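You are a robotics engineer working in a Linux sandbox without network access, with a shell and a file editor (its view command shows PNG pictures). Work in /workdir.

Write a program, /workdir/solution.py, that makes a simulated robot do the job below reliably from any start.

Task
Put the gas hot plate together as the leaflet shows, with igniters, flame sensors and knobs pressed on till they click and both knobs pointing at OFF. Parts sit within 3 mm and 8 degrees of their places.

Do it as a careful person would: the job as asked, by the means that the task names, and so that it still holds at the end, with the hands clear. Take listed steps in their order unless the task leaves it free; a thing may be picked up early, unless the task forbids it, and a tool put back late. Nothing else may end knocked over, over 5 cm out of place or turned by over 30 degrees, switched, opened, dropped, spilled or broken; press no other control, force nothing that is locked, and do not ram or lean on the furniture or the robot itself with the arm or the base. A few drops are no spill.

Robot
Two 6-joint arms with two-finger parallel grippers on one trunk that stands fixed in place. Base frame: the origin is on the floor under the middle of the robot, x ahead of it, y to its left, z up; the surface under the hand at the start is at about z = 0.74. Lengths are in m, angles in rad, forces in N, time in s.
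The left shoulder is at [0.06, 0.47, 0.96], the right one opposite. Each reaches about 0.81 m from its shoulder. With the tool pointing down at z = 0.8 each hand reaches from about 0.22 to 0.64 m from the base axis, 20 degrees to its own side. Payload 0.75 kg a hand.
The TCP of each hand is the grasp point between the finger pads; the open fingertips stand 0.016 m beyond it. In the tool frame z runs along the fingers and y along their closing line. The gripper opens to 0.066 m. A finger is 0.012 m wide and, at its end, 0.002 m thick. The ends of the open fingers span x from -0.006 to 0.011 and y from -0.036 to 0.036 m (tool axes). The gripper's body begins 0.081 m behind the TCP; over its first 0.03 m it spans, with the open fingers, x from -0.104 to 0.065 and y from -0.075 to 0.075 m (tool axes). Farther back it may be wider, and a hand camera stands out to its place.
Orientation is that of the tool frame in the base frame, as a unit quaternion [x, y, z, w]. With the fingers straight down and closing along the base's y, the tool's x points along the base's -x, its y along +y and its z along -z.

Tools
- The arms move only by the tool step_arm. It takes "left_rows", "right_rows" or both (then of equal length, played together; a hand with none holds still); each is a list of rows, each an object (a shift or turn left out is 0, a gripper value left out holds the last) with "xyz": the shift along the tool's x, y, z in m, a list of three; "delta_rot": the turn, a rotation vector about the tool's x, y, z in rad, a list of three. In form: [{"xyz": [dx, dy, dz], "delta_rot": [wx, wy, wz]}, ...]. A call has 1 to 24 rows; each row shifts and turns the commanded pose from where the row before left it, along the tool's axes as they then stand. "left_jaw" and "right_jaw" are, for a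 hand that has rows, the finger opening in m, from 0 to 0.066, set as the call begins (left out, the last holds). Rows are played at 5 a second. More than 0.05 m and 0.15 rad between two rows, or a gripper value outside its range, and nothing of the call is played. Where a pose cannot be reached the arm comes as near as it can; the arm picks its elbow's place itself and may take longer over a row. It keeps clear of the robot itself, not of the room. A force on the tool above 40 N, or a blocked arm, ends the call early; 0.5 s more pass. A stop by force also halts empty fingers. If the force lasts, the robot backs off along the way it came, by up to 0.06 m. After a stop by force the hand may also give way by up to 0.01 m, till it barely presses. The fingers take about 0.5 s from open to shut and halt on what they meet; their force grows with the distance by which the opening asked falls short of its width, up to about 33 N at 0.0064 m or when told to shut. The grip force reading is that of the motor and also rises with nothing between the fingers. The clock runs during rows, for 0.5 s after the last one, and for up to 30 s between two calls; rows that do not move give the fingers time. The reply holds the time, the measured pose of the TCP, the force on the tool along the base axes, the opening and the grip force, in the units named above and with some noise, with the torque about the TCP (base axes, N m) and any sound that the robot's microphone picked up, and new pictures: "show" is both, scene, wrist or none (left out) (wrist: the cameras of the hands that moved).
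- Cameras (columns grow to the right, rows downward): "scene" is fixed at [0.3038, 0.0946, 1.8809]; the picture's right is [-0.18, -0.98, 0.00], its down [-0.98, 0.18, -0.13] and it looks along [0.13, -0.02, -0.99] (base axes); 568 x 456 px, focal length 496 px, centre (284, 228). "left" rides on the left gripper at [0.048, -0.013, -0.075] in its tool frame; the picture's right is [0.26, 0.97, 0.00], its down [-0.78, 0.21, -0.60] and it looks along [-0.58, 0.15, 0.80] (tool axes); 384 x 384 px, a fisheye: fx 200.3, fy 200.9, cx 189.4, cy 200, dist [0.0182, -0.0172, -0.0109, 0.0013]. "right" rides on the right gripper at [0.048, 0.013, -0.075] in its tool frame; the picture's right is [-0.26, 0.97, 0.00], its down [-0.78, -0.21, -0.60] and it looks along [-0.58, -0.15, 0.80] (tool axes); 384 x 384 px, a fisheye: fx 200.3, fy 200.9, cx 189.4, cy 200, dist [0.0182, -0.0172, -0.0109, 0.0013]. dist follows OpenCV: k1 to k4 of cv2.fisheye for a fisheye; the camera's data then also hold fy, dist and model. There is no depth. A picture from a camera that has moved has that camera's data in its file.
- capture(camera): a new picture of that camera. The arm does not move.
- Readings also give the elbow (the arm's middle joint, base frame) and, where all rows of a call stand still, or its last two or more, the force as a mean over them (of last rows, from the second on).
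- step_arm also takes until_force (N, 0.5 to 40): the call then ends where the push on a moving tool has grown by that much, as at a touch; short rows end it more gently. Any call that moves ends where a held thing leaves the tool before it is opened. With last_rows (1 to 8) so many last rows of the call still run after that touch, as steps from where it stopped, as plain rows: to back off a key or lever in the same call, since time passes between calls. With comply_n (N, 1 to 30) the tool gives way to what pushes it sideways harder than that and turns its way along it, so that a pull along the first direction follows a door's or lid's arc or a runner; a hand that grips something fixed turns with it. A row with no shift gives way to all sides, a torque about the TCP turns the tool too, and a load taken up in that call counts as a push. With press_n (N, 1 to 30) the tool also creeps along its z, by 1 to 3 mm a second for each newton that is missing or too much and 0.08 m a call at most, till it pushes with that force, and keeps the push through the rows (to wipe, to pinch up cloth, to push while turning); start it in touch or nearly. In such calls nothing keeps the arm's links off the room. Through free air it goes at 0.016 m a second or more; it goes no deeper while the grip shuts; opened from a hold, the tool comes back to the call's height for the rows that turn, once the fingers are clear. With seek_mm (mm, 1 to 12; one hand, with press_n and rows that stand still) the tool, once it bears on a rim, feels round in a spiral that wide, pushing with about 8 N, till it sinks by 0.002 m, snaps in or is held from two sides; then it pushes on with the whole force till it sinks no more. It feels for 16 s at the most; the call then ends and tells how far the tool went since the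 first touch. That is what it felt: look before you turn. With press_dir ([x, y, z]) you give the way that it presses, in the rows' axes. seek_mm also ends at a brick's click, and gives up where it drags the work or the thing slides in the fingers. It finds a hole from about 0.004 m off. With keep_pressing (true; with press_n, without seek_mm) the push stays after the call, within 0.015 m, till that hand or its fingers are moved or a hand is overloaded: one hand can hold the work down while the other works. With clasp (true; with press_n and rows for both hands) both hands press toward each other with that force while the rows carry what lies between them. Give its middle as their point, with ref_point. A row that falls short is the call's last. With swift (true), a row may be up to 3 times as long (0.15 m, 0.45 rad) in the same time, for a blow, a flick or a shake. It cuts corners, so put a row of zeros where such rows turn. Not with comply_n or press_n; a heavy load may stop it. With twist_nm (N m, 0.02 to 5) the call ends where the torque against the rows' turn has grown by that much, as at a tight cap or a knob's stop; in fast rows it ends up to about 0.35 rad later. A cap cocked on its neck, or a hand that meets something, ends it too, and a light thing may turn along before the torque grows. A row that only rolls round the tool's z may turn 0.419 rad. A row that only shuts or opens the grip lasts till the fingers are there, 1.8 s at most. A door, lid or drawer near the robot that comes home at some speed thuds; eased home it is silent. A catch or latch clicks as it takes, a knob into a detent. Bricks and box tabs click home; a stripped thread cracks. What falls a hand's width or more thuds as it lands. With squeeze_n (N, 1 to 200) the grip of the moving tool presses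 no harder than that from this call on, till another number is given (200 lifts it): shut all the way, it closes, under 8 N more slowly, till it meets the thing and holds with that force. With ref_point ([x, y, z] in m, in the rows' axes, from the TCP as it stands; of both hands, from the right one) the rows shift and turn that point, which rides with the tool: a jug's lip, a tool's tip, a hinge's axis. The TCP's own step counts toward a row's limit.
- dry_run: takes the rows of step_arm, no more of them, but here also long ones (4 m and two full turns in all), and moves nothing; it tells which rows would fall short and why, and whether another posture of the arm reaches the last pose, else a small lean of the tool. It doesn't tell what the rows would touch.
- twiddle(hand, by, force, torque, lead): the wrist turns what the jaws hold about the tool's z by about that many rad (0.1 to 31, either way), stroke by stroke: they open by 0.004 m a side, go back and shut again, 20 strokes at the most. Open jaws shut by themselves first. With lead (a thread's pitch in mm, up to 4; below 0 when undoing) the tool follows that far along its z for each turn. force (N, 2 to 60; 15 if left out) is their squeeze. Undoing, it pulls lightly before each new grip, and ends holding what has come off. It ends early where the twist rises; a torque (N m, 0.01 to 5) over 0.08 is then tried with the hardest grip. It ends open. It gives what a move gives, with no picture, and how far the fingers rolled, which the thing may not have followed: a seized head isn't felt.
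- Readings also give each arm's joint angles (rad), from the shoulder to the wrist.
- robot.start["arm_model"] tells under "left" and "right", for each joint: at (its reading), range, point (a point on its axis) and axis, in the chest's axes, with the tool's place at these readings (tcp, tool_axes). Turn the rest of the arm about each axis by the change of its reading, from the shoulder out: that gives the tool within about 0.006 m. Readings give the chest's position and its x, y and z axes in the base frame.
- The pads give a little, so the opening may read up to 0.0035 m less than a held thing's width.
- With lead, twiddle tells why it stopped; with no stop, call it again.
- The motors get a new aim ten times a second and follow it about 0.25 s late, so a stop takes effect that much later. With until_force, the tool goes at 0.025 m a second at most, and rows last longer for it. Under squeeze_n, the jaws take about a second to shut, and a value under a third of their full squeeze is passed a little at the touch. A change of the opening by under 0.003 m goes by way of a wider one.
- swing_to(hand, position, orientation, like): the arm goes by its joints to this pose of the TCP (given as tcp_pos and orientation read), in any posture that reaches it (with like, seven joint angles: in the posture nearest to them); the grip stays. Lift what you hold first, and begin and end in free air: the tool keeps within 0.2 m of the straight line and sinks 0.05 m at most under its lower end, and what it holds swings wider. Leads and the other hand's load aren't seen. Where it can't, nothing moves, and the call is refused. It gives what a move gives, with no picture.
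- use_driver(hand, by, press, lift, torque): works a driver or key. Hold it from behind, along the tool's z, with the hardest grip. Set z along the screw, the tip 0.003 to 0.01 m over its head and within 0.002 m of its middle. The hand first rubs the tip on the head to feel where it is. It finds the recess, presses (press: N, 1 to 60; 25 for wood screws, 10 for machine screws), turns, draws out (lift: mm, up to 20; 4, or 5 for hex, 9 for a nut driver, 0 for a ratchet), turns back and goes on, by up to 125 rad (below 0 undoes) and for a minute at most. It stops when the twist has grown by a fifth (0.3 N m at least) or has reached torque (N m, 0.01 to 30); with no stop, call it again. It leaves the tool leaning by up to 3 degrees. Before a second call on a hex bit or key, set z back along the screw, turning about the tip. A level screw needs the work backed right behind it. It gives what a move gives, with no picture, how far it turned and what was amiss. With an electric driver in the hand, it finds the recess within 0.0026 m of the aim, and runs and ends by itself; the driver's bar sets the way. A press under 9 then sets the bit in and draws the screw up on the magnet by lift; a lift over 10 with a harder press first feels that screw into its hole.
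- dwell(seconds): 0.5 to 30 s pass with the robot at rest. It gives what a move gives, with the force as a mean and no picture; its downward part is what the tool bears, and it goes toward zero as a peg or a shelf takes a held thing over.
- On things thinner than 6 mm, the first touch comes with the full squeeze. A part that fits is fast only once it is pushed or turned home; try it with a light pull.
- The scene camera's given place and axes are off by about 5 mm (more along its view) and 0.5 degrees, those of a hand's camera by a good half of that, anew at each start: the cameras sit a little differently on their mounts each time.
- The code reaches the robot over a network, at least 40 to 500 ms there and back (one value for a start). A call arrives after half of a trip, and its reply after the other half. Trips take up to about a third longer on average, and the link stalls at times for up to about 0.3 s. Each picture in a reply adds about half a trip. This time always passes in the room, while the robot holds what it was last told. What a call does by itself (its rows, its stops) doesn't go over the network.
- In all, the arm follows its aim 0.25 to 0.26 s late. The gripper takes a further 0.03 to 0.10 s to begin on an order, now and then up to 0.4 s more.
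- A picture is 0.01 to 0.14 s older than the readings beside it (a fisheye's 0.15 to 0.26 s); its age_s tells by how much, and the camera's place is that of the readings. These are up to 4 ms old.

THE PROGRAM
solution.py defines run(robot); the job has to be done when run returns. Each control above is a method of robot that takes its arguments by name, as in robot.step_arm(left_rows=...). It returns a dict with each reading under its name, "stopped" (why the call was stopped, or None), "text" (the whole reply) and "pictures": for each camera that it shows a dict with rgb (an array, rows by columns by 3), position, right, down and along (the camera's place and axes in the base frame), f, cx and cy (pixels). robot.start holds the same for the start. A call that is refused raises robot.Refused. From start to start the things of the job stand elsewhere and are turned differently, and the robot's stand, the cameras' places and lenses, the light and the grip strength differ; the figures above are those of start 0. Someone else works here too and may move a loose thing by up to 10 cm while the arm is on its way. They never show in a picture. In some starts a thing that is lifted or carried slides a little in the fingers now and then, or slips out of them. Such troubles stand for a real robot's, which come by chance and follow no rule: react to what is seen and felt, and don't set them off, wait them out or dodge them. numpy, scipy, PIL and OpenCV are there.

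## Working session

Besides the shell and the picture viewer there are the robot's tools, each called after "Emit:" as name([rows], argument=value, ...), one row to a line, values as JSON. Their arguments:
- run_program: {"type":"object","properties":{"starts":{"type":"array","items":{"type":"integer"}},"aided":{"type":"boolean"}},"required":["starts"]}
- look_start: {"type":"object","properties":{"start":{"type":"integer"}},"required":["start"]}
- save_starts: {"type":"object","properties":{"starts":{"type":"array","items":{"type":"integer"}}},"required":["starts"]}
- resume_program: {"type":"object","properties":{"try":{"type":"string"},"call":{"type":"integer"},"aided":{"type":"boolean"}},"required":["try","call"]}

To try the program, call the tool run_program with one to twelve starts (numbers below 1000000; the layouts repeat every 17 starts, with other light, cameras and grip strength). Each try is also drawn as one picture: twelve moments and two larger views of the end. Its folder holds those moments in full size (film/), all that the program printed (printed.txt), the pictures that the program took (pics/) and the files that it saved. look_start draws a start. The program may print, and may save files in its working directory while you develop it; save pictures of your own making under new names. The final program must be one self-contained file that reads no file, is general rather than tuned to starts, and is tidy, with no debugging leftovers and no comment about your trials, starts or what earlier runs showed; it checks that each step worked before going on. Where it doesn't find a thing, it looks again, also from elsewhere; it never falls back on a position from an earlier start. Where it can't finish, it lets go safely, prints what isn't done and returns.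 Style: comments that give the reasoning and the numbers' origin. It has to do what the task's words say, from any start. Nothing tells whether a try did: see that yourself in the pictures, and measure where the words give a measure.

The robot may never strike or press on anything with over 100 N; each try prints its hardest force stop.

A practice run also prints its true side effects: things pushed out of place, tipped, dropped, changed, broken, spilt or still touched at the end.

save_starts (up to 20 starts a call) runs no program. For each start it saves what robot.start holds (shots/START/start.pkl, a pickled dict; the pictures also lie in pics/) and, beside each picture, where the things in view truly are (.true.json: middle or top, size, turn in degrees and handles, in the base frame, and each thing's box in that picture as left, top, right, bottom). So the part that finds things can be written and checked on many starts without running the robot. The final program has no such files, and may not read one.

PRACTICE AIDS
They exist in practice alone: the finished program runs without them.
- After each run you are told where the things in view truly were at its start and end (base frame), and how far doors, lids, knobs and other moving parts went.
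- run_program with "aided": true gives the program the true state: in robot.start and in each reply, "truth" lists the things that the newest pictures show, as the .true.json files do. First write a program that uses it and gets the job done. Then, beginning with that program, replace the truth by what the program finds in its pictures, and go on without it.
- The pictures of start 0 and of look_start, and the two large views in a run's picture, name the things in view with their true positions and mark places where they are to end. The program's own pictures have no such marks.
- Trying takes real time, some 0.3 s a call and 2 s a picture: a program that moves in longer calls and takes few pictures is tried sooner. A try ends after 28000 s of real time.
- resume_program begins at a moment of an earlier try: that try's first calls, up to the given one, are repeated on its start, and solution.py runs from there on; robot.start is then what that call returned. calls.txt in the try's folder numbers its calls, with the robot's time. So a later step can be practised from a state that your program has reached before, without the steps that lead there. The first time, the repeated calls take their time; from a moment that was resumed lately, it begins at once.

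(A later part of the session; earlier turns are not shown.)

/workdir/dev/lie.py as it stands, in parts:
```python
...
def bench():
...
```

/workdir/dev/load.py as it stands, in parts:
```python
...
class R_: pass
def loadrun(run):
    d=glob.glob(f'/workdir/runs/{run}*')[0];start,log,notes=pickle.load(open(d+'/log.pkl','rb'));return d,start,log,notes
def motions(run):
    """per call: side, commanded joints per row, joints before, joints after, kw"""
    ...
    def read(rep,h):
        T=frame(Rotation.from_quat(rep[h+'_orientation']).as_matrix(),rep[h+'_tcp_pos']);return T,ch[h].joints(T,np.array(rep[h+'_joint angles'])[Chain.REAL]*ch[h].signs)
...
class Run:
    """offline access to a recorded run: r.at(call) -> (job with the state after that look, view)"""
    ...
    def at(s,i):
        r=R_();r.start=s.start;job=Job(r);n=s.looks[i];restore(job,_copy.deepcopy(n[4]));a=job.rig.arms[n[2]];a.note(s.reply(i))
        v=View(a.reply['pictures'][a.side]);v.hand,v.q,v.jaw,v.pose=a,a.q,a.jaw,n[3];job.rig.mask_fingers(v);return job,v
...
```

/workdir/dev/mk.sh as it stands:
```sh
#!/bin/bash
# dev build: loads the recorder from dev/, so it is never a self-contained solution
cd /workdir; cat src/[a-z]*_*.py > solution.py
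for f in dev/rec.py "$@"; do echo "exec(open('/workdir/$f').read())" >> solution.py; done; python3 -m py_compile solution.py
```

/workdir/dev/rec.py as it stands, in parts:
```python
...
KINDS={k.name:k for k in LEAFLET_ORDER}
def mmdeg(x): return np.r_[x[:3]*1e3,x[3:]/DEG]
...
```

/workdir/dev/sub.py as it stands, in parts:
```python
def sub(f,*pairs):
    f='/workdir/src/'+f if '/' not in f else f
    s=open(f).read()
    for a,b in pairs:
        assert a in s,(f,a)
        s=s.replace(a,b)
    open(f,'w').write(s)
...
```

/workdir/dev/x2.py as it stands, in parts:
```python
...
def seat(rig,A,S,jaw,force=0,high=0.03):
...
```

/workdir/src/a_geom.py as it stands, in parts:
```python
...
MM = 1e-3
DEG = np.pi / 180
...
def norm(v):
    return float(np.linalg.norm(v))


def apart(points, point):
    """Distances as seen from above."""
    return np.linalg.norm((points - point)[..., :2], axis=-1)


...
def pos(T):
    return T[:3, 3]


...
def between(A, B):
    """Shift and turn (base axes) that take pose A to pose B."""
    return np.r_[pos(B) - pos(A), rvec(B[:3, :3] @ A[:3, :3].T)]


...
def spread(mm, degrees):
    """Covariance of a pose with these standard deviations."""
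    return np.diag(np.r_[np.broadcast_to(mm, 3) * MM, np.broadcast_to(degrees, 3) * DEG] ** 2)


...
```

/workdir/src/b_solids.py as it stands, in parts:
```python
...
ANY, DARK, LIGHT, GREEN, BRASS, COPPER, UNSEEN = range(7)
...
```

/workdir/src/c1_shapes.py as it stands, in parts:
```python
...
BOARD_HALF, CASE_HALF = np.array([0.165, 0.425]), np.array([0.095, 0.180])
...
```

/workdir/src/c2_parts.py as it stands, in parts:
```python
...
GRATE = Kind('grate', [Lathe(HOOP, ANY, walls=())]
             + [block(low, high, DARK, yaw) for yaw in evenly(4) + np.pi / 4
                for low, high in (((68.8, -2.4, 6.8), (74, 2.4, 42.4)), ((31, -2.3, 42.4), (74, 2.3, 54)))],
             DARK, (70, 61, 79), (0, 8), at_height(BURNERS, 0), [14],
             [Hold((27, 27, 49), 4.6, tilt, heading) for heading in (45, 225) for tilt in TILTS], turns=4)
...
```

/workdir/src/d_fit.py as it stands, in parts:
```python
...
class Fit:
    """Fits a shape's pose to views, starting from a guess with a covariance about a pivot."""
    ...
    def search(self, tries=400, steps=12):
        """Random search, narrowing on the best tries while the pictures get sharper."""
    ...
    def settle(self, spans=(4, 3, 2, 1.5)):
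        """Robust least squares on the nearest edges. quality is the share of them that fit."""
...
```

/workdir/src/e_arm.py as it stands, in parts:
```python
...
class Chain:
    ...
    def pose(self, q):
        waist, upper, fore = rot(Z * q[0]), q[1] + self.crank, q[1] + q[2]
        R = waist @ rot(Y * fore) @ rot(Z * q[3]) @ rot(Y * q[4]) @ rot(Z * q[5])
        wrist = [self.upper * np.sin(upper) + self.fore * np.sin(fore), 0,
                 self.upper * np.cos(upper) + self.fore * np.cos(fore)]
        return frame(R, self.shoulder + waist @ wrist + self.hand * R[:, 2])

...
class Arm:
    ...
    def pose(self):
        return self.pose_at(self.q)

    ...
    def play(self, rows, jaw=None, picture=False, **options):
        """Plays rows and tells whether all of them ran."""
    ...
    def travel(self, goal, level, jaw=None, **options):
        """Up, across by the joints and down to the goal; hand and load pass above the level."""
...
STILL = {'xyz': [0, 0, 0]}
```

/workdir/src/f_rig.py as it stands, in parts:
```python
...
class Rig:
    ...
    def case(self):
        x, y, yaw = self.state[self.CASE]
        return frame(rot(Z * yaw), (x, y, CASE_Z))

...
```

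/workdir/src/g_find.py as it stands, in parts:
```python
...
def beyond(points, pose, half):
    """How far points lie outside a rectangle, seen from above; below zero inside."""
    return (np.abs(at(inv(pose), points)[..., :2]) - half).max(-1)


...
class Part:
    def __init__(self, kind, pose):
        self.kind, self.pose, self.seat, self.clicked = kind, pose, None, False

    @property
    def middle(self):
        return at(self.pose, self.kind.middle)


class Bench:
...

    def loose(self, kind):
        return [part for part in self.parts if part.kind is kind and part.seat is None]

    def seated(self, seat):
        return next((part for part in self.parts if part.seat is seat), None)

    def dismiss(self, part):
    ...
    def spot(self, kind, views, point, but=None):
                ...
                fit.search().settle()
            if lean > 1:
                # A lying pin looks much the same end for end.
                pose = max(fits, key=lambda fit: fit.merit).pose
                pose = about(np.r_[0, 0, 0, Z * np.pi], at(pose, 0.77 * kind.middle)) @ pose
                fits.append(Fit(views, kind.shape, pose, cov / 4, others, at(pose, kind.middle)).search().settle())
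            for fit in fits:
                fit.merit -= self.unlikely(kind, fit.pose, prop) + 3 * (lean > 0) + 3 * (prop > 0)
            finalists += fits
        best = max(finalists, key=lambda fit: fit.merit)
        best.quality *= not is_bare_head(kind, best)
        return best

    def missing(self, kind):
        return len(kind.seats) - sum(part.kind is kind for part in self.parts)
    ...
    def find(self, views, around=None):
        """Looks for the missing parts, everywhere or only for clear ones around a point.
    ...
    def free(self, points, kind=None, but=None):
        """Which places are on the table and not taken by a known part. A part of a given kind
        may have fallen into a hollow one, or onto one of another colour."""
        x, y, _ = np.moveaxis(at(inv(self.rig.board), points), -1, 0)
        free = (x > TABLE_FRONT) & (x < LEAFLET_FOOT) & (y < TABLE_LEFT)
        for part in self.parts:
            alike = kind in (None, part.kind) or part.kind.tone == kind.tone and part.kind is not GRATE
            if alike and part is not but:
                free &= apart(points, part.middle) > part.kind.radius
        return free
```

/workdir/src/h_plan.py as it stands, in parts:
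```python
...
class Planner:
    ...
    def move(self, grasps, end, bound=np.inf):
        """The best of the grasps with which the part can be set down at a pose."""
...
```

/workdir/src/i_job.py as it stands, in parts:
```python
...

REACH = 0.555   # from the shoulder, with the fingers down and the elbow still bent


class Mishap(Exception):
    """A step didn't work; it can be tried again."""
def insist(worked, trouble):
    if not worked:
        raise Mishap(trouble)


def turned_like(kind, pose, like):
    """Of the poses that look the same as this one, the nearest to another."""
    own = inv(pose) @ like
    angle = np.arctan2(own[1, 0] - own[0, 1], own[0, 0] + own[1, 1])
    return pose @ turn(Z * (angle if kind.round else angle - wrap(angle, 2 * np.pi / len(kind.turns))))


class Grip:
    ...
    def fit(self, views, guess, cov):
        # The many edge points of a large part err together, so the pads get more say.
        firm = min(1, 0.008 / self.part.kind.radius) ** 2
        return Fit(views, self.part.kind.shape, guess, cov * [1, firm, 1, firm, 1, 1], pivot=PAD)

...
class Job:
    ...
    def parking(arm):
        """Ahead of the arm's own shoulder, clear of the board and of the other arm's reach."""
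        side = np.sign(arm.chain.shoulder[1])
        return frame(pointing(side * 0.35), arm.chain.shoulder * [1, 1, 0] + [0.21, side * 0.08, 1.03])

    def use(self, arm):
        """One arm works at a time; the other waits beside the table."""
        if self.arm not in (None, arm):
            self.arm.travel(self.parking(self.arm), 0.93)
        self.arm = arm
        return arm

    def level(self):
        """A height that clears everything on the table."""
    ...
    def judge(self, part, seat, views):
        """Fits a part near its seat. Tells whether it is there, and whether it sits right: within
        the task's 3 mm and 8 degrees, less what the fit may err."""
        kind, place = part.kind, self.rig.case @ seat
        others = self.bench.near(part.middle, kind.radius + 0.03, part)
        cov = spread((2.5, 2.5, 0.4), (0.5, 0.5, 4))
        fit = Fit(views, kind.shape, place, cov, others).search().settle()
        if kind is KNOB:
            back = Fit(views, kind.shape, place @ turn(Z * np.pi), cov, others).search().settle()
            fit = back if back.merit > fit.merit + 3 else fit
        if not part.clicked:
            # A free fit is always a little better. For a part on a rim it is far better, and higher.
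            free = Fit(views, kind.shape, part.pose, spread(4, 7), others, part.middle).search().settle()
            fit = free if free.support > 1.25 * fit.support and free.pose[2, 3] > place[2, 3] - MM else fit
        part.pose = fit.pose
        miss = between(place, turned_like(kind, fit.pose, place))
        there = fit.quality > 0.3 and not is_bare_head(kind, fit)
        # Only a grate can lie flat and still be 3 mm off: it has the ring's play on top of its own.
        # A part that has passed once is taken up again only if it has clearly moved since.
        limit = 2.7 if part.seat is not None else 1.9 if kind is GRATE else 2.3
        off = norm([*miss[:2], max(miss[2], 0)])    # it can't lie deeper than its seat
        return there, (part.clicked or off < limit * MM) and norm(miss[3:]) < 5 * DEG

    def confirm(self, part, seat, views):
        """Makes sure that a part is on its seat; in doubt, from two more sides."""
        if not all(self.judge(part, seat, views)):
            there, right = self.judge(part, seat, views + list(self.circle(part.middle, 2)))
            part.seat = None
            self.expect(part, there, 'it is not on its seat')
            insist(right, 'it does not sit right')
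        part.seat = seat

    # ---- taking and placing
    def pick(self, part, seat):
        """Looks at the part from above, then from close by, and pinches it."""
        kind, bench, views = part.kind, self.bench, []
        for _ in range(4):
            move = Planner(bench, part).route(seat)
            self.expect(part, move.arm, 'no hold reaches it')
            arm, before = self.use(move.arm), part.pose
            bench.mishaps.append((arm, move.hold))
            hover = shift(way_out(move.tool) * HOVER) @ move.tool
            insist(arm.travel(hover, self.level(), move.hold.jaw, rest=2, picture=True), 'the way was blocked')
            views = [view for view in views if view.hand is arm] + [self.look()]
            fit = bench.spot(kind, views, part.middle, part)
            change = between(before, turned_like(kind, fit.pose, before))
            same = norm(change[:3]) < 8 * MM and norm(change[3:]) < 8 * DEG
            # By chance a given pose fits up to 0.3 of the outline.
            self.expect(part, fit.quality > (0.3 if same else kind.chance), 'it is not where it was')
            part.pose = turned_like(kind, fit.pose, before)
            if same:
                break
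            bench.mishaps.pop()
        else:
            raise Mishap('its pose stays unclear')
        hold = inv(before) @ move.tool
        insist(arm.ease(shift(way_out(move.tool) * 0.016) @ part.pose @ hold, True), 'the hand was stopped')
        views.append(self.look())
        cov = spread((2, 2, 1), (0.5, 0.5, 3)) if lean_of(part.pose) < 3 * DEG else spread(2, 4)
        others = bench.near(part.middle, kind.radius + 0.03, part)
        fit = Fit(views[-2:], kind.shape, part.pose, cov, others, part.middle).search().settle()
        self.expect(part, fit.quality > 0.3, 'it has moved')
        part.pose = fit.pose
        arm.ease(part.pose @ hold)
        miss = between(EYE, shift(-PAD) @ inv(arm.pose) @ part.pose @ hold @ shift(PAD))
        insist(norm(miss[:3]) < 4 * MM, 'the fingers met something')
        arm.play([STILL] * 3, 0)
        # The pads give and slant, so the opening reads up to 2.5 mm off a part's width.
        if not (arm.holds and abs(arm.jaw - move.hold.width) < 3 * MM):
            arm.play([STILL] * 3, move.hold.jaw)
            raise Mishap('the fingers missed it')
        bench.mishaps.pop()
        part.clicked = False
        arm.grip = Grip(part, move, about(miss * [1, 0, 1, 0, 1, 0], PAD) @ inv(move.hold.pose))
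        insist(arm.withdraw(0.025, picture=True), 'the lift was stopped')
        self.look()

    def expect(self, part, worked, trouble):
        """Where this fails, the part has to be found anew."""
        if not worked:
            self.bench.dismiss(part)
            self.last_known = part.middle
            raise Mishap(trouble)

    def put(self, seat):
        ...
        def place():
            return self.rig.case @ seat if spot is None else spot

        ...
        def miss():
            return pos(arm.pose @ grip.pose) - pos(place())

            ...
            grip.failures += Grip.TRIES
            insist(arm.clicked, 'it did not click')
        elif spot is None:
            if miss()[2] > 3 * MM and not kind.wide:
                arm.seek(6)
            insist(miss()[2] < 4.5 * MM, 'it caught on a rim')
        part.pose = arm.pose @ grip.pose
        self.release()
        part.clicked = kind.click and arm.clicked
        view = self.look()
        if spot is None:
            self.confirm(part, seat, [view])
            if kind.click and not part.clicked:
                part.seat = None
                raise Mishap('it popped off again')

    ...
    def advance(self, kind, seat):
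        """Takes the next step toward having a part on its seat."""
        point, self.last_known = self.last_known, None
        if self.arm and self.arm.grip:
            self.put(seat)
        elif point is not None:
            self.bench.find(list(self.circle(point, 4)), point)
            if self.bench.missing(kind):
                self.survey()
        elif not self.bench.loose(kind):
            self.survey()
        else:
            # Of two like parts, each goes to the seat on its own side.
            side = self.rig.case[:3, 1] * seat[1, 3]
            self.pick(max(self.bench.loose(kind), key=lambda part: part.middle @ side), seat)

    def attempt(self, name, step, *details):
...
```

```bash
cd /workdir && export OMP_NUM_THREADS=1 OPENBLAS_NUM_THREADS=1 && ls runs | tr '\n' ' ' | cut -c1-3000; cat > /tmp/a.py <<'E'
exec(open('/workdir/dev/load.py').read())
np.set_printoptions(precision=1,suppress=True,linewidth=200)
r=Run('031_start115')
for i,(name,kw,rep,_) in enumerate(r.log[:300]):
    if name!='step_arm' or rep['stopped'] or 'press_n' in kw: print(i+1,name,kw.get('hand'),[k for k in kw if 'rows' in k],(rep.get('stopped') or '')[:50])
for i,h,C,q0,q1,rep,ch in motions('031_start115'):
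    if h=='right' and i<300 and len(C)>6:
        print(i,len(C)-1,'q',np.round(q1[:3]*100),'way',np.sign(C[-3]-C[-5])[:3],'lag',(q1-C[-1])[:5]*1e3,'cart',(pos(ch.pose(q1))-pos(ch.pose(C[-1])))*1e3)
E
python3 /tmp/a.py
```

```text
002_start9 003_start0 004_start4 005_start1 005_start2 005_start4 006_start4 007_start4 008_start11 008_start2 008_start5 009_start4 010_start4 011_start4 012_start0 012_start1 012_start10 012_start13 012_start16 012_start3 012_start6 012_start7 012_start8 013_start2 014_start2 015_start2 016_start2 016_start5 017_start5 018_start2 019_start0 019_start1 019_start3 019_start5 019_start7 019_start9 020_start21 020_start28 020_start29 020_start31 020_start32 021_start10 021_start11 021_start12 021_start13 021_start14 021_start15 021_start16 021_start4 021_start6 021_start7 021_start8 022_start34 022_start37 022_start39 022_start41 022_start42 022_start44 022_start45 022_start46 023_start53 023_start63 024_start51 024_start55 024_start56 024_start57 024_start60 024_start64 025_start68 025_start69 025_start74 025_start75 025_start76 025_start78 025_start81 025_start84 027_start1005 027_start1006 027_start69 027_start76 028_start76 028_start85 028_start86 028_start87 028_start88 028_start89 028_start90 028_start91 029_start92 029_start93 029_start94 029_start95 029_start96 029_start97 029_start98 029_start99 030_start100 030_start101 030_start102 030_start103 030_start104 030_start105 030_start106 030_start107 031_start108 031_start109 031_start110 031_start111 031_start112 031_start113 031_start114 031_start115 
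1 swing_to left [] 
2 swing_to right [] 
3 capture None [] 
33 step_arm None ['left_rows'] stopped in row 2 (left hand): it sank and bears ag
34 step_arm None ['left_rows'] stopped in row 2 (left hand): it sank and bears ag
38 swing_to left [] 
75 step_arm None ['left_rows'] stopped in row 2 (left hand): it sank and bears ag
79 swing_to left [] 
164 step_arm None ['left_rows'] stopped in row 7 (left hand): the held thing left 
167 swing_to left [] 
11 21 q [62. 79. 80.] way [ 1.  1. -1.] lag [-2.2 11.  15.8  3.3 -3.9] cart [ -1.8  -2.1 -11.5]
12 8 q [86. 80. 77.] way [ 1.  1. -1.] lag [-4.9  9.9 12.1  5.4 -4.8] cart [ 0.2 -2.4 -9.4]
13 12 q [ 64.  49. 130.] way [-1. -1.  1.] lag [ 1.9 43.6 -1.1  0.5  7.4] cart [ -2.2  -0.4 -20.9]
14 9 q [ 25.  25. 168.] way [-1. -1.  1.] lag [ 1.3 34.3  4.9 -1.  -1.6] cart [ -1.9  -0.1 -15.6]
15 16 q [16. 79. 78.] way [-1.  1. -1.] lag [ 1.3  7.8 13.  -0.5  0.5] cart [-2.9  0.2 -8.2]
16 11 q [41. 80. 75.] way [ 1.  1. -1.] lag [-3.4 10.5  6.4  5.2  6.4] cart [-2.2 -2.  -8.3]
17 20 q [-38. -46. 212.] way [-1. -1.  1.] lag [ 1.4 17.1 -0.9 -2.7  4.4] cart [ 0.4 -0.4 -3.5]
40 24 q [105.  63. 146.] way [ 1.  1. -1.] lag [-5.2  6.9 -5.7 21.4  9.4] cart [ 0.5 -1.9 -3.6]
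42 6 q [105.  72. 149.] way [1. 1. 1.] lag [-5.2  4.3  5.3  9.6 -4.2] cart [ 0.3 -2.9 -4.3]
48 6 q [106.  71. 147.] way [-1. -1. -1.] lag [-0.5 47.   7.9 11.9 -3.9] cart [ -5.4  -7.3 -30.1]
49 13 q [71. 86. 94.] way [-1.  1. -1.] lag [ 1.4 14.6 -3.6 10.2  9.2] cart [-2.9  0.2 -9.3]
53 7 q [ 71.  88. 100.] way [-1.  1.  1.] lag [ 1.4  3.6 -2.2 -1.9 -9.9] cart [ 0.8  2.1 -0.6]
56 7 q [70. 83. 98.] way [ 1. -1. -1.] lag [ 0.5 52.1 11.7 11.7  1.9] cart [ -6.3  -2.8 -38.9]
57 20 q [-38. -45. 212.] way [-1. -1.  1.] lag [ 9.1 26.2 -4.  -3.  -2.8] cart [ 3.5  0.1 -4.5]
81 24 q [-15.  56. 174.] way [1. 1. 1.] lag [-5.6 16.7 -9.7 -9.3  7. ] cart [-0.5 -3.2 -4.8]
83 6 q [-14.  65. 175.] way [1. 1. 1.] lag [-4.9 15.5 -5.  -5.2  7.5] cart [-2.2 -1.9 -4.8]
91 6 q [-14.  64. 175.] way [-1. -1.  1.] lag [-3.4 53.1 -5.7  2.  -7.3] cart [ -4.6  -0.7 -19.8]
92 24 q [52. 86. 87.] way [ 1.  1. -1.] lag [-6.6 26.2 -5.2 11.2 17.8] cart [ -1.9  -4.5 -17. ]
93 7 q [65. 98. 77.] way [1. 1. 1.] lag [ -9.2  24.2 -13.5  18.1   6.9] cart [  2.   -4.1 -12.9]
96 7 q [ 66. 101.  83.] way [1. 1. 1.] lag [-11.7  26.2 -27.2  -1.3 -11.2] cart [ 8.2 -3.3 -5.8]
99 8 q [65. 97. 80.] way [-1. -1. -1.] lag [-5.3 68.8  0.7 10.6  2.6] cart [ -2.6  -5.2 -49.2]
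100 22 q [-37. -47. 215.] way [-1. -1.  1.] lag [13.6 23.6  1.3 -6.9 -2.1] cart [ 2.1  0.8 -5.3]
130 24 q [ 18.  67. 152.] way [1. 1. 1.] lag [-6.1 18.4 -6.6  0.1  6.1] cart [-0.3 -2.6 -7.1]
132 6 q [ 21.  71. 153.] way [1. 1. 1.] lag [ -7.1  21.9 -17.5  -0.6  13.5] cart [ 1.3 -2.4 -6.1]
137 6 q [ 22.  69. 153.] way [-1. -1. -1.] lag [-4.  60.4  1.7  0.6  1.2] cart [ -8.8  -3.9 -30.4]
138 24 q [56. 87. 85.] way [ 1.  1. -1.] lag [-10.4  29.7  -8.   11.4  15.4] cart [  0.2  -6.2 -18.2]
142 6 q [57. 90. 94.] way [-1.  1.  1.] lag [ -8.5  30.2 -30.8  17.8  26.5] cart [  1.7  -3.5 -10.9]
152 7 q [56. 87. 92.] way [-1. -1. -1.] lag [-3.5 66.8 -4.2 12.5  8.9] cart [ -4.1  -3.4 -43.5]
153 21 q [-37. -46. 214.] way [-1. -1.  1.] lag [13.  34.4 -5.6 -4.  -9.6] cart [ 5.9 -0.2 -5.7]
196 24 q [101.  54. 175.] way [1. 1. 1.] lag [-13.4  21.9 -18.6  28.1   3.2] cart [ 3.1 -2.2 -7.6]
197 6 q [102.  60. 175.] way [ 1.  1. -1.] lag [-12.8  18.3  -1.5  19.5  -3.7] cart [ 0.9 -6.  -9.9]
204 6 q [103.  59. 175.] way [-1. -1. -1.] lag [-13.8  61.7 -17.5  23.3  -5.9] cart [  0.7  -6.  -26.5]
205 20 q [63. 87. 93.] way [-1.  1. -1.] lag [ -8.1  36.8 -30.7  15.2  21.6] cart [  2.5  -2.7 -14.8]
211 7 q [63. 91. 95.] way [-1.  1.  1.] lag [ -7.7  37.5 -43.8  10.9  10. ] cart [ 6.5 -0.2 -8.9]
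214 7 q [63. 88. 90.] way [-1. -1. -1.] lag [-10.   85.6 -25.1  17.1  11.6] cart [  1.6  -4.6 -49.1]
215 21 q [-36. -47. 214.] way [-1. -1.  1.] lag [15.5 35.  -4.5 -2.2 -6.6] cart [ 5.5  1.  -6.1]
237 24 q [94. 79. 97.] way [ 1.  1. -1.] lag [-17.2  30.5 -18.5  20.3  23.3] cart [  6.2  -6.7 -15.5]
238 8 q [102.  95.  96.] way [1. 1. 1.] lag [-13.2  32.8 -33.2  22.3  20.1] cart [  6.4  -3.2 -11.7]
239 6 q [102.  98. 100.] way [1. 1. 1.] lag [-15.4  31.5 -34.8  42.6  21.3] cart [  6.3  -3.3 -11. ]
249 6 q [102.  99.  97.] way [-1. -1.  1.] lag [-13.2  81.2 -30.4  24.3  17. ] cart [  2.7  -9.2 -45.3]
250 16 q [63. 87. 91.] way [-1.  1.  1.] lag [ -9.4  46.6 -34.9  13.8  22.5] cart [  3.4  -3.5 -19.8]
256 7 q [63. 89. 94.] way [-1.  1.  1.] lag [-10.5  36.4 -47.2  16.7  17.6] cart [ 7.  -1.3 -7.6]
259 8 q [62. 87. 87.] way [-1. -1. -1.] lag [-10.   89.5 -34.5  14.   19. ] cart [  2.8  -4.1 -48.7]
260 7 q [61. 74. 91.] way [-1. -1.  1.] lag [ -8.7  80.8 -31.3   6.8   2.5] cart [  6.4  -0.5 -38.1]
262 18 q [-35. -46. 214.] way [-1. -1.  1.] lag [25.6 42.5 -6.2 -3.9 -9.1] cart [ 7.4  2.3 -7.2]
287 21 q [  7.  79. 108.] way [1. 1. 1.] lag [ -6.1  37.8 -33.9  -7.   18.7] cart [  2.5  -3.8 -12.2]
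288 6 q [  7.  83. 112.] way [-1.  1.  1.] lag [ -0.2  41.  -38.8 -15.3  23.8] cart [  1.3  -1.1 -13.4]
298 6 q [  6.  84. 109.] way [-1. -1. -1.] lag [ -3.6  93.5 -13.4  -1.7   7.2] cart [ -7.2  -2.6 -52.1]
299 14 q [57. 82. 87.] way [1. 1. 1.] lag [-11.9  47.8 -37.5   4.8  26.3] cart [  4.6  -4.8 -18.4]
```

```bash
cd /workdir && export OMP_NUM_THREADS=1 OPENBLAS_NUM_THREADS=1 && cat > /tmp/a.py <<'E'
exec(open('/workdir/dev/load.py').read())
np.set_printoptions(precision=0,suppress=True,linewidth=200)
for run in ['031_start%d'%s for s in (108,109,111,112,113,114)]:
    d,start,log,notes=loadrun(run)
    sw=[(i+1,kw['hand']) for i,(name,kw,rep,_) in enumerate(log) if name=='swing_to']
    M=motions(run)
    for side in ('left','right'):
        out=[]
        for i,h,C,q0,q1,rep,ch in M:
            if h==side and abs(q1[1]+0.46)<0.05 and abs(q1[2]-2.13)<0.05:
                out.append((i,'%d:%s'%(i,' '.join('%.0f'%x for x in (q1-C[-1])[:3]*1e3))))
        out+=[(i,'SW') for i,h in sw if h==side]
        print(run[-3:],side[0],' | '.join(t for _,t in sorted(out)))
E
python3 /tmp/a.py
```

```text
108 l SW | 10:-14 20 3 | 34:-1 19 1 | SW | 88:0 22 2 | 159:-7 28 3 | 212:-2 31 0 | 284:-13 28 -2 | 320:-13 29 -2 | 360:-13 36 -2
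108 r SW | 17:3 24 0 | 55:3 19 4 | SW | 109:5 16 2 | 194:6 18 -1 | 302:-3 15 11 | SW | 363:4 24 -7
109 l SW | 10:-1 21 -3 | 33:-13 26 -2 | SW | 97:-1 24 -6 | 139:-2 22 -4 | 183:-5 20 1 | 220:1 24 -2 | 258:-13 17 -2 | 299:-7 24 -2 | 328:5 30 -6
109 r SW | 17:-1 26 5 | 72:1 26 -7 | 115:8 34 -5 | 163:5 29 1 | 201:-2 24 5 | 240:13 37 -7 | 279:-8 39 -10 | SW | 325:11 28 -11 | 331:-3 24 2
111 l SW | 10:-4 23 1 | 36:-3 20 1 | SW | 86:-7 18 -4 | 140:-7 21 -2 | 198:-19 27 -5 | 262:-17 33 -15 | 301:-7 26 -0 | SW | 358:-4 25 -5 | 359:3 21 -1 | 384:-4 15 2
111 r SW | 17:3 20 -2 | SW | 59:8 20 -4 | SW | 107:7 20 -1 | 166:7 23 -4 | 239:-1 19 0 | 282:-1 20 5 | 322:4 15 11 | 381:10 10 17 | 387:6 16 19
112 l SW | 10:-7 17 -2 | SW | 64:-5 25 -2 | SW | 104:-7 26 -3 | 165:-2 31 -2 | 218:-10 34 -4 | 266:-13 28 2 | 312:-15 31 -3 | SW | 361:-12 23 -5 | 396:-5 20 -7
112 r SW | 17:9 25 -7 | 81:4 23 -3 | SW | 140:15 26 -6 | 195:3 23 -1 | 238:-1 26 -8 | 288:-3 33 -6 | 338:3 29 -8 | 393:2 32 -9 | 399:8 42 -15
113 l SW | SW | 148:-4 20 -4 | 240:-9 21 -5 | 273:-1 19 -1 | 327:5 23 2
113 r SW | 17:6 23 -3 | 45:1 26 -4 | 85:5 34 -4 | 134:0 32 -5 | SW | SW | 222:2 23 -5 | 256:8 17 1 | SW | SW | 324:3 22 2 | 330:4 17 4
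114 l SW | 10:-7 20 1 | 37:-9 22 -1 | SW | 73:-5 21 -1 | 120:-3 32 -3 | 163:-10 28 1 | 196:-8 29 0 | 239:-5 31 0 | SW | 277:-8 22 -0 | 308:-11 26 1
114 r SW | 17:4 28 -7 | 55:3 26 -0 | SW | 96:4 24 -2 | 144:7 25 -1 | 180:5 26 -4 | 215:4 22 3 | 254:7 27 -4 | SW | 304:7 26 -7 | 305:3 24 -3 | 311:5 25 1
```

```bash
cd /workdir && export OMP_NUM_THREADS=1 OPENBLAS_NUM_THREADS=1 && cat > /tmp/e.py <<'E'
exec(open('/workdir/dev/sub.py').read())
sub('src/g_find.py',("""            alike = kind in (None, part.kind) or part.kind.tone == kind.tone and part.kind is not GRATE
            if alike and part is not but:
                free &= apart(points, part.middle) > part.kind.radius
""","""            alike = kind in (None, part.kind) or part.kind.tone == kind.tone and GRATE not in (kind, part.kind)
            if alike and part is not but:
                # From afar, a pin also fits up to a centimetre beside its true place.
                free &= apart(points, part.middle) > max(part.kind.radius, 0.012)
"""))
E
cat dev/sub.py; ls src; python3 /tmp/e.py; grep -B1 -A6 "CIRCLE.* 2$" runs/02[1-9]_*/trace.txt runs/031*/trace.txt | grep -B1 CIRCLE | grep judge | cut -c1-110
```

```text
def sub(f,*pairs):
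    f='/workdir/src/'+f if '/' not in f else f
    s=open(f).read()
    for a,b in pairs:
        assert a in s,(f,a)
        s=s.replace(a,b)
    open(f,'w').write(s)
def cut(f,a,b,new):
    """replace from a up to (not including) b; b=None: to the end"""
    f='/workdir/src/'+f if '/' not in f else f
    s=open(f).read();i=s.index(a);j=len(s) if b is None else s.index(b,i)
    open(f,'w').write(s[:i]+new+s[j:])
a_geom.py
b_solids.py
c1_shapes.py
c2_parts.py
d_fit.py
e_arm.py
f_rig.py
g_find.py
h_plan.py
i_job.py
runs/021_start10/trace.txt-167   judge large head 1 0 0.61 0.78 [ 3.2 -0.  -3.5  0.  -2.7  0. ]
runs/021_start10/trace.txt-192   judge small head 1 0 0.54 0.70 [ 2.1  0.1 -3.6  2.4  0.8 -0. ]
runs/021_start12/trace.txt-407   judge drip ring 1 0 0.66 0.47 [ 0.9 -4.4 -0.1  0.8  0.3 -0. ]
runs/021_start12/trace.txt-628   judge small head 1 0 0.58 0.78 [ 1.1  0.6 -3.2  1.   1.5  0. ]
runs/021_start13/trace.txt-194   judge small head 1 0 0.52 0.68 [ 2.5  0.1 -3.   0.6  0.1 -0. ]
runs/021_start13/trace.txt-340   judge knob 1 0 0.99 0.99 [  -0.7   -1.2    0.    -0.1   -0.1 -177.4]
runs/021_start14/trace.txt-182   judge small head 1 0 0.59 0.78 [ 0.7  0.6 -2.4  3.4  0.2 -0. ]
runs/021_start15/trace.txt-156   judge large head 1 0 0.57 0.77 [ 0.7 -0.7 -2.3 -1.5 -3.  -0. ]
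runs/021_start16/trace.txt-372   judge knob 1 0 0.87 0.92 [  -0.1   -1.6    0.    -0.1   -0.1 -178. ]
runs/021_start4/trace.txt-113   judge drip ring 1 0 0.71 0.54 [ 1.2 -2.2 -0.1  0.3  0.4  0. ]
runs/021_start6/trace.txt-198   judge large head 1 0 0.54 0.69 [ 1.9  0.7 -3.2 -0.4  0.4 -0. ]
runs/021_start7/trace.txt-190   judge drip ring 1 0 0.76 0.64 [-1.9  1.3  0.3  0.2  0.3  0. ]
runs/022_start34/trace.txt-122   judge drip ring 1 0 0.74 0.65 [ 3.7 -0.1 -0.1  0.   0.5  0. ]
runs/022_start39/trace.txt-244   judge small cap 1 0 0.76 0.93 [ 2.4  2.3 -2.6 -1.9 -2.4  0. ]
runs/022_start42/trace.txt-233   judge small head 1 0 0.61 0.77 [ 1.7  1.4 -3.2  1.5 -0.4  0. ]
runs/022_start42/trace.txt-366   judge knob 0 1 0.00 0.00 [0. 0. 0. 0. 0. 0.]
runs/022_start44/trace.txt-136   judge drip ring 1 0 0.66 0.68 [ 0.6 -2.9  0.   0.2  0.8 -0. ]
runs/022_start44/trace.txt-269   judge large cap 1 0 0.65 0.90 [ 0.6 -0.7  5.2 -1.3  0.4 -0. ]
runs/022_start44/trace.txt-406   judge knob 1 0 0.99 0.99 [  -0.2   -1.     0.     0.     0.  -180. ]
runs/022_start44/trace.txt-411   judge knob 0 1 0.00 0.00 [-0. -0.  0.  0.  0.  0.]
runs/022_start45/trace.txt-258   judge small cap 1 0 0.72 0.89 [ 2.7  1.3 -3.4 -2.5 -2.2  0. ]
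runs/022_start46/trace.txt-125   judge drip ring 1 0 0.74 0.77 [ 1.9 -1.5 -0.   0.5  0.2 -0. ]
runs/022_start46/trace.txt-273   judge small cap 1 0 0.67 0.82 [ 3.3  1.6 -2.2 -4.3 -5.4  0. ]
runs/024_start51/trace.txt-191   judge drip ring 1 0 0.67 0.67 [ 2.4  1.3  0.1 -0.8 -0.5 -0. ]
runs/024_start51/trace.txt-312   judge small cap 1 0 0.41 0.44 [-4.7 -5.4 -0.1 -0.1  0.   0. ]
runs/024_start64/trace.txt-251   judge small head 1 0 0.51 0.63 [-1.1 -2.1 -0.3 -0.1  0.1 -0. ]
runs/025_start74/trace.txt-146   judge drip ring 1 0 0.65 0.52 [ 3.2 -2.4 -0.2 -0.1  0.4  0. ]
runs/027_start1005/trace.txt-137   judge drip ring 1 0 0.67 0.55 [ 0.  -2.8 -0.4  0.3 -0.  -0. ]
runs/027_start1006/trace.txt-355   judge knob 1 0 0.81 0.68 [ 0.2  0.4 -0.2 -0.3  0.1 -5.3]
runs/028_start87/trace.txt-270   judge large cap 1 0 0.65 0.63 [ 0.8  0.4 -0.5 -7.2 -9.  -0. ]
runs/028_start88/trace.txt-421   judge grate 1 0 0.71 0.71 [ 1.7  1.8  0.4  0.1 -0.2  0.2]
runs/028_start89/trace.txt-274   judge grate 1 0 0.67 0.67 [ 1.2 -2.2 -0.   0.2 -0.4 -0.5]
runs/028_start91/trace.txt-146   judge drip ring 1 0 0.71 0.48 [ 1.4  2.3 -0.1 -0.4  0.4 -0. ]
runs/029_start92/trace.txt-149   judge drip ring 1 0 0.62 0.20 [ 2.2 -1.   0.   0.1 -0.3 -0. ]
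runs/029_start94/trace.txt-132   judge drip ring 1 0 0.65 0.34 [ 0.9 -2.4 -0.   0.6  0.2 -0. ]
runs/029_start96/trace.txt-138   judge drip ring 1 0 0.69 0.71 [ 2.2  1.7  0.3  0.4 -0.7  0. ]
runs/029_start97/trace.txt-145   judge drip ring 1 0 0.65 0.69 [1.2 2.5 0.2 0.1 0.3 0. ]
runs/029_start98/trace.txt-388   judge grate 1 0 0.70 0.69 [ 1.8 -0.2 -1.1 -0.1 -0.6  0.4]
runs/031_start108/trace.txt-134   judge drip ring 1 0 0.67 0.64 [ 3.  -1.7  0.1 -0.  -0.8  0. ]
runs/031_start108/trace.txt-156   judge drip ring 1 0 0.64 0.67 [ 1.5 -1.8 -0.2  0.6  0.3 -0. ]
runs/031_start111/trace.txt-137   judge drip ring 1 0 0.66 0.55 [-0.  -2.7 -0.   0.9  0.2 -0. ]
runs/031_start111/trace.txt-163   judge drip ring 1 0 0.48 0.60 [-2.3 -1.8 -0.5  8.4 -0.6  0. ]
runs/031_start113/trace.txt-131   judge drip ring 1 0 0.61 0.71 [ 3.5  0.7 -0.1  0.2  0.5  0. ]
runs/031_start115/trace.txt-126   judge drip ring 1 0 0.75 0.63 [-1.9  1.6  0.4 -0.4 -0.2 -0. ]
runs/031_start115/trace.txt-233   judge large cap 1 0 0.43 0.48 [-2.1  1.5  0.2 -0.1 -0.2  0. ]
runs/031_start115/trace.txt-259   judge small cap 1 0 0.58 0.44 [ 2.4 -0.1 -0.4 -0.   0.2 -0. ]
runs/031_start115/trace.txt-320   judge grate 1 0 0.73 0.72 [ 2.4  0.3 -0.6 -0.1 -0.  -0.1]
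runs/031_start115/trace.txt-352   judge grate 1 0 0.69 0.68 [ 1.9  1.3 -0.6  0.  -0.1 -0.1]
runs/031_start115/trace.txt-404   judge grate 1 0 0.66 0.66 [ 2.7  1.3 -0.4 -0.2 -0.3  0. ]
runs/031_start115/trace.txt-431   judge grate 1 0 0.67 0.65 [ 1.8  0.6 -0.2 -0.2 -0.2 -0.5]
```

```bash
cd /workdir && export OMP_NUM_THREADS=1 OPENBLAS_NUM_THREADS=1 && nproc && cat > /tmp/a.py <<'E'
exec(open('/workdir/dev/load.py').read())
from multiprocessing import Pool
np.set_printoptions(precision=1,suppress=True,linewidth=200)
cases=[]
for f in sorted(glob.glob('/workdir/runs/02[1-9]_*/trace.txt')+glob.glob('/workdir/runs/031*/trace.txt')):
    L=open(f).read().split('\n')
    for i,l in enumerate(L):
        if 'CIRCLE' in l and l.endswith(' 2') and 'judge' in L[i-1] and ' 0.00 ' not in L[i-1]:
            looks=[int(x.split('look@')[1].split()[0]) for x in L[i:i+6] if 'look@' in x][:2]
            name=[k for k in KINDS if k in L[i-1]][0]
            if len(looks)==2: cases.append((f.split('/')[-2],name,looks))
def test(c):
    run,name,looks=c
    try:
        r=Run(run);job,v=r.at(looks[-1]);views=[r.at(looks[0])[1],v];kind=KINDS[name];b=job.bench
    except Exception as e: return c,'skip'
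    part=min([p for p in b.parts if p.kind is kind and beyond(p.middle,job.rig.case,CASE_HALF)<0],key=lambda p:(p.seat is not None,apart(p.middle,pos(v.pose))))
    b.parts.remove(part);n=len(b.parts);b.find(views,part.middle)
    new=[p for p in b.parts[n:] if p.kind is kind]
    return c,[mmdeg(between(part.pose,turned_like(kind,p.pose,part.pose))) for p in new]
with Pool(os.cpu_count()) as P:
    for c,res in P.imap(test,cases): print(*c,res)
E
python3 /tmp/a.py
```

```text
1
021_start10 large head [170, 171] [array([-0.6, -2.4, -1.3, -0.3,  1.8, -0. ])]
021_start10 small head [193, 194] [array([ 1. ,  2.6, -2.2, -2.2, -0.7, -0. ])]
021_start12 drip ring [408, 409] [array([ 0.1,  1.9, -0.5,  0.5,  0.3,  0. ])]
021_start12 small head [629, 630] [array([ 1.5,  2.2, -2.2, -0.7, -1.8, -0. ])]
021_start13 small head [197, 198] [array([-1.5, -1. ,  2.4,  0.2, -2.2, -0. ])]
021_start13 knob [341, 342] [array([ 0.4, -0.7, -0.5,  3.7, -2.9, 12.3])]
021_start14 small head [183, 184] [array([-1.3,  0.1,  2.6,  1. ,  0.8,  0. ])]
021_start15 large head [157, 158] [array([-1.6,  0.7,  2.9,  0. ,  0.7, -0. ])]
021_start16 knob [373, 374] [array([ 1.2, -1.8, -1.9,  0.8, -0.3,  5.4])]
021_start4 drip ring [114, 115] [array([-0.9,  3.3,  1.6, -1.2,  0.9,  0. ])]
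021_start6 large head [201, 202] [array([ 0.3, -1.5, -1.9,  0.4, -0.9,  0. ])]
021_start7 drip ring [191, 192] [array([ -2. , -13.9,  23.3,  -4.8,  12.4,   0.1])]
022_start34 drip ring [123, 124] [array([ 1.7, -1.1, -0.7,  0.3,  3. , -0. ])]
022_start39 small cap [245, 246] [array([-3.8, -1.5,  1.2, 12.7, -6.8,  0.8])]
022_start42 small head [236, 237] [array([ 0.4, -0.4,  0.9, -0.3, -1.2, -0. ])]
022_start44 drip ring [137, 138] [array([-1.6,  2.3,  1.1, -0.1, -0.6, -0. ])]
022_start44 large cap [272, 273] [array([  4. ,  -2.4, -28. ,   1.3,  -0.3,  -0. ])]
022_start44 knob [407, 408] [array([ 0.3, -0.4, -0.5,  6.4, -3.5, 18.1])]
022_start45 small cap [259, 260] [array([  0.9,  -0.1,   3.8,   4.8, -25.2,   1.3])]
022_start46 drip ring [126, 127] [array([-2.6,  1.8,  4.5,  0.6,  3.2,  0. ])]
022_start46 small cap [274, 275] [array([-1.5,  0.1,  1.6,  5.4, -1.8,  0.6])]
024_start51 drip ring [192, 193] [array([-0.9, -0.7,  0.5,  1. ,  1. , -0. ])]
024_start51 small cap [313, 314] [array([45.8, 36.8, -4.4, -0.7, 45.4, -0.1])]
024_start64 small head [252, 253] [array([-1. , -0. ,  2.1,  1.7, -0.6, -0. ])]
025_start74 drip ring [147, 148] [array([-0.3,  3.1,  1.5, -2.7,  6.1,  0. ])]
027_start1005 drip ring [138, 139] [array([-1.7,  7.5,  6.2, -4.4,  6.1,  0. ])]
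027_start1006 knob [358, 359] [array([ 0. , -0.3,  0.3, -4.7, -1.5, -8.9])]
028_start87 large cap [271, 272] [array([ 0.5, -0.7,  0.9,  7.8,  9.5,  0. ])]
028_start88 grate [422, 423] [array([ 1.6,  1.4,  0.3,  0.3, -0.4,  0.4])]
028_start89 grate [275, 276] [array([ 0. ,  0.9, -0.6, -0.4, -0.1,  0.2])]
028_start91 drip ring [147, 148] [array([-2.4, -1.1,  1.1, -1.3, -0.8,  0. ])]
029_start92 drip ring [150, 151] [array([-1.4, -0.1,  0.2,  0.3,  1.6,  0. ])]
029_start94 drip ring [133, 134] [array([-0.8,  1.5,  0.2, -0.6,  0.6,  0. ])]
029_start96 drip ring [139, 140] [array([ 0.9, -1.1, -0.7, -0.6,  1.6,  0. ])]
029_start97 drip ring [146, 147] [array([-0.1, -3.3,  0.5,  0.4, -0.9, -0. ])]
029_start98 grate [389, 390] [array([ 2.1,  0.5, -2.3,  0.3, -0.2,  0.3])]
031_start108 drip ring [135, 136] [array([-1.3,  0.2,  0.5,  1. ,  2.2,  0. ])]
031_start108 drip ring [157, 158] [array([1. , 1.7, 2.4, 0.4, 6.8, 0.1])]
031_start111 drip ring [138, 139] [array([-0.3,  2.6,  0.2, -1.6,  0.7,  0. ])]
031_start111 drip ring [164, 165] [array([ 1. ,  2.9,  2.1, -8.7,  1.7,  0.2])]
031_start113 drip ring [132, 133] [array([-2.8, -1. , -0.5,  2.1, -0.2, -0. ])]
031_start115 drip ring [127, 128] [array([-5.7,  3.9,  4.8, -4.1, -2.1,  0. ])]
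031_start115 large cap [234, 235] [array([  4.6,  -4.7,   0.2, -15.3, -17.9,  -0. ])]
031_start115 small cap [260, 261] [array([ -1.1,   7.2, -17.1,  30. ,  11.1,  -0.1])]
031_start115 grate [321, 322] [array([ 0.3,  0. , -0.1, -0.1, -0. , -0.2])]
031_start115 grate [353, 354] [array([ 0.1, -0. , -0.2, -0.1, -0.2, -0.3])]
031_start115 grate [405, 406] [array([ 0.4, -0.2, -0.2, -0. ,  0.1,  0.1])]
031_start115 grate [432, 433] [array([ 0.3, -0.2, -0.7,  0.1,  0. ,  0. ])]
```

```bash
cd /workdir && export OMP_NUM_THREADS=1 OPENBLAS_NUM_THREADS=1 && cat > /tmp/e.py <<'E'
exec(open('/workdir/dev/sub.py').read())
sub('g_find.py',("""            finalists += fits
        best = max""","""            finalists += fits
        # One that slips out over its seat is guided onto it.
        for place in [self.rig.case @ seat for seat in kind.seats if not self.seated(seat)]:
            if apart(pos(place), point) < 0.015:
                finalists.append(Fit(views, kind.shape, place, spread((2.5, 2.5, 1), 2), others).search().settle())
        best = max"""),
("""        self.kind, self.pose, self.seat, self.clicked = kind, pose, None, False
""","""        self.kind, self.pose, self.seat, self.clicked = kind, pose, None, False
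        self.faint = False    # whether it has been set down where it hardly shows
        # How far off its seat it may seem: the task's 3 mm, less what a fit errs. Only a grate
        # can lie flat and be that far off, since it has the ring's play on top of its own.
        self.leeway = (1.9 if kind is GRATE else 2.3) * MM
"""),
("""    def loose(self, kind):
        return [part for part in self.parts if part.kind is kind and part.seat is None]
""","""    def loose(self, kind):
        return [part for part in self.parts if part.kind is kind and part.seat is None]

    def on_case(self, part):
        return beyond(part.middle, self.rig.case, CASE_HALF) < 0
"""))
sub('i_job.py',("""            self.arm.travel(self.parking(self.arm), 0.93)
        self.arm = arm
""","""            self.arm.travel(self.parking(self.arm), 0.93)
        self.arm = arm
        if arm:
            arm.adrift = True    # rows are relative, and their errors add up to a centimetre in time
"""),
("""        \"\"\"Fits a part near its seat. Tells whether it is there, and whether it sits right: within
        the task's 3 mm and 8 degrees, less what the fit may err.\"\"\"
""","""        \"\"\"Fits a part near its seat. Tells whether it is there, and whether it sits right.\"\"\"
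"""),
("""        # Only a grate can lie flat and still be 3 mm off: it has the ring's play on top of its own.
        # A part that has passed once is taken up again only if it has clearly moved since.
        limit = 2.7 if part.seat is not None else 1.9 if kind is GRATE else 2.3
""",""),
("""        return there, (part.clicked or off < limit * MM) and norm(miss[3:]) < 5 * DEG
""","""        # Of the task's 8 degrees, 3 are left for the fit's error.
        return there, (part.clicked or off < part.leeway) and norm(miss[3:]) < 5 * DEG
"""),
("""            part.seat = None
            self.expect(part, there, 'it is not on its seat')
            insist(right, 'it does not sit right')
        part.seat = seat
""","""            # Each new try risks a slip, so it takes ever clearer evidence.
            part.seat, part.leeway = None, min(part.leeway + 0.3 * MM, LEEWAY)
            self.expect(part, there, 'it is not on its seat')
            insist(right, 'it does not sit right')
        part.seat, part.leeway = seat, LEEWAY
"""),
("""REACH = 0.555   # from the shoulder, with the fingers down and the elbow still bent
""","""REACH = 0.555      # from the shoulder, with the fingers down and the elbow still bent
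LEEWAY = 2.7 * MM  # beyond this, a part is more likely than not outside the task's 3 mm
"""),
("""        kind, bench, views = part.kind, self.bench, []
""","""        kind, bench, views = part.kind, self.bench, []
        faint, part.faint = part.faint, False
"""),
("""            change = between(before, turned_like(kind, fit.pose, before))
""","""            if faint and fit.quality < 0.6:
                break    # the pinch will tell whether it still stands where the hand left it
            change = between(before, turned_like(kind, fit.pose, before))
"""),
("""            self.expect(part, fit.quality > (0.3 if same else kind.chance), 'it is not where it was')
""","""            clear = fit.quality > (0.3 if same else kind.chance)
            self.expect(part, clear and bench.free(at(fit.pose, kind.middle), kind, part), 'it is not where it was')
"""),
("""        self.expect(part, fit.quality > 0.3, 'it has moved')
        part.pose = fit.pose
""","""        self.expect(part, fit.quality > 0.3 or faint, 'it has moved')
        part.pose = fit.pose if fit.quality > 0.3 else part.pose
"""),
("""            arm.play([STILL] * 3, move.hold.jaw)
            raise Mishap('the fingers missed it')
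""","""            phantom = not arm.holds and len(bench.mishaps) > 1
            arm.play([STILL] * 3, move.hold.jaw)
            self.expect(part, not phantom, 'there is nothing')
            raise Mishap('the fingers missed it')
"""),
("""        part.clicked = kind.click and arm.clicked
""","""        part.clicked = kind.click and arm.clicked
        part.faint = spot is not None and kind.tone == LIGHT and self.bench.on_case(part)
"""),
("""            # Of two like parts, each goes to the seat on its own side.
            side = self.rig.case[:3, 1] * seat[1, 3]
            self.pick(max(self.bench.loose(kind), key=lambda part: part.middle @ side), seat)
""","""            # Of two like parts, each goes to the seat on its own side; one on the case goes first.
            side = self.rig.case[:3, 1] * seat[1, 3]
            self.pick(max(self.bench.loose(kind), key=lambda part: self.bench.on_case(part) + part.middle @ side), seat)
"""))
E
python3 /tmp/e.py; grep -n "def spread" -A6 src/a_geom.py; sed -i 's/^for f in sorted(glob.glob(.\/workdir\/runs\/02\[1-9\]/&/' /tmp/a.py; sed -i "s/if len(looks)==2:/if len(looks)==2 and ('cap' in name or 'ring' in name and len(cases)%3==0):/" /tmp/a.py; python3 /tmp/a.py; awk 'length>120' src/*
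```

```text
105:def spread(mm, degrees):
106-    """Covariance of a pose with these standard deviations."""
107-    return np.diag(np.r_[np.broadcast_to(mm, 3) * MM, np.broadcast_to(degrees, 3) * DEG] ** 2)
108-
109-
110-def pointing(heading, tilt=0.0):
111-    """Fingers down, leaning their tips forward by tilt; the camera trails behind them."""
021_start12 drip ring [408, 409] [array([-0. ,  1.9, -0.5,  0.3, -0.1, -0. ])]
022_start39 small cap [245, 246] [array([-3.8, -1.5,  1.2, 12.7, -6.8,  0.8])]
022_start44 large cap [272, 273] [array([-1.2,  0.3, -5. ,  0.3, -0.7,  0. ])]
022_start45 small cap [259, 260] [array([-3.3, -0.4,  3.1,  1.9,  3.1, -0.1])]
022_start46 small cap [274, 275] [array([-1.5,  0.1,  1.6,  5.4, -1.8,  0.6])]
024_start51 small cap [313, 314] [array([45.8, 36.8, -4.4, -0.7, 45.4, -0.1])]
025_start74 drip ring [147, 148] [array([-2.4,  0.3, -1.4,  1.9, -0.7, -0. ])]
028_start87 large cap [271, 272] [array([ 0.5, -0.7,  0.9,  7.8,  9.5,  0. ])]
031_start115 large cap [234, 235] [array([ 2.3, -2.3, -0.9,  0.5,  0. ,  0. ])]
031_start115 small cap [260, 261] [array([-1. ,  0.9, -0.1,  0.1, -0. , -0. ])]
```

```bash
cd /workdir && dev/mk.sh dev/m0.py && cat dev/m0.py
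```

```text
def main(robot): Job(robot).work()
```

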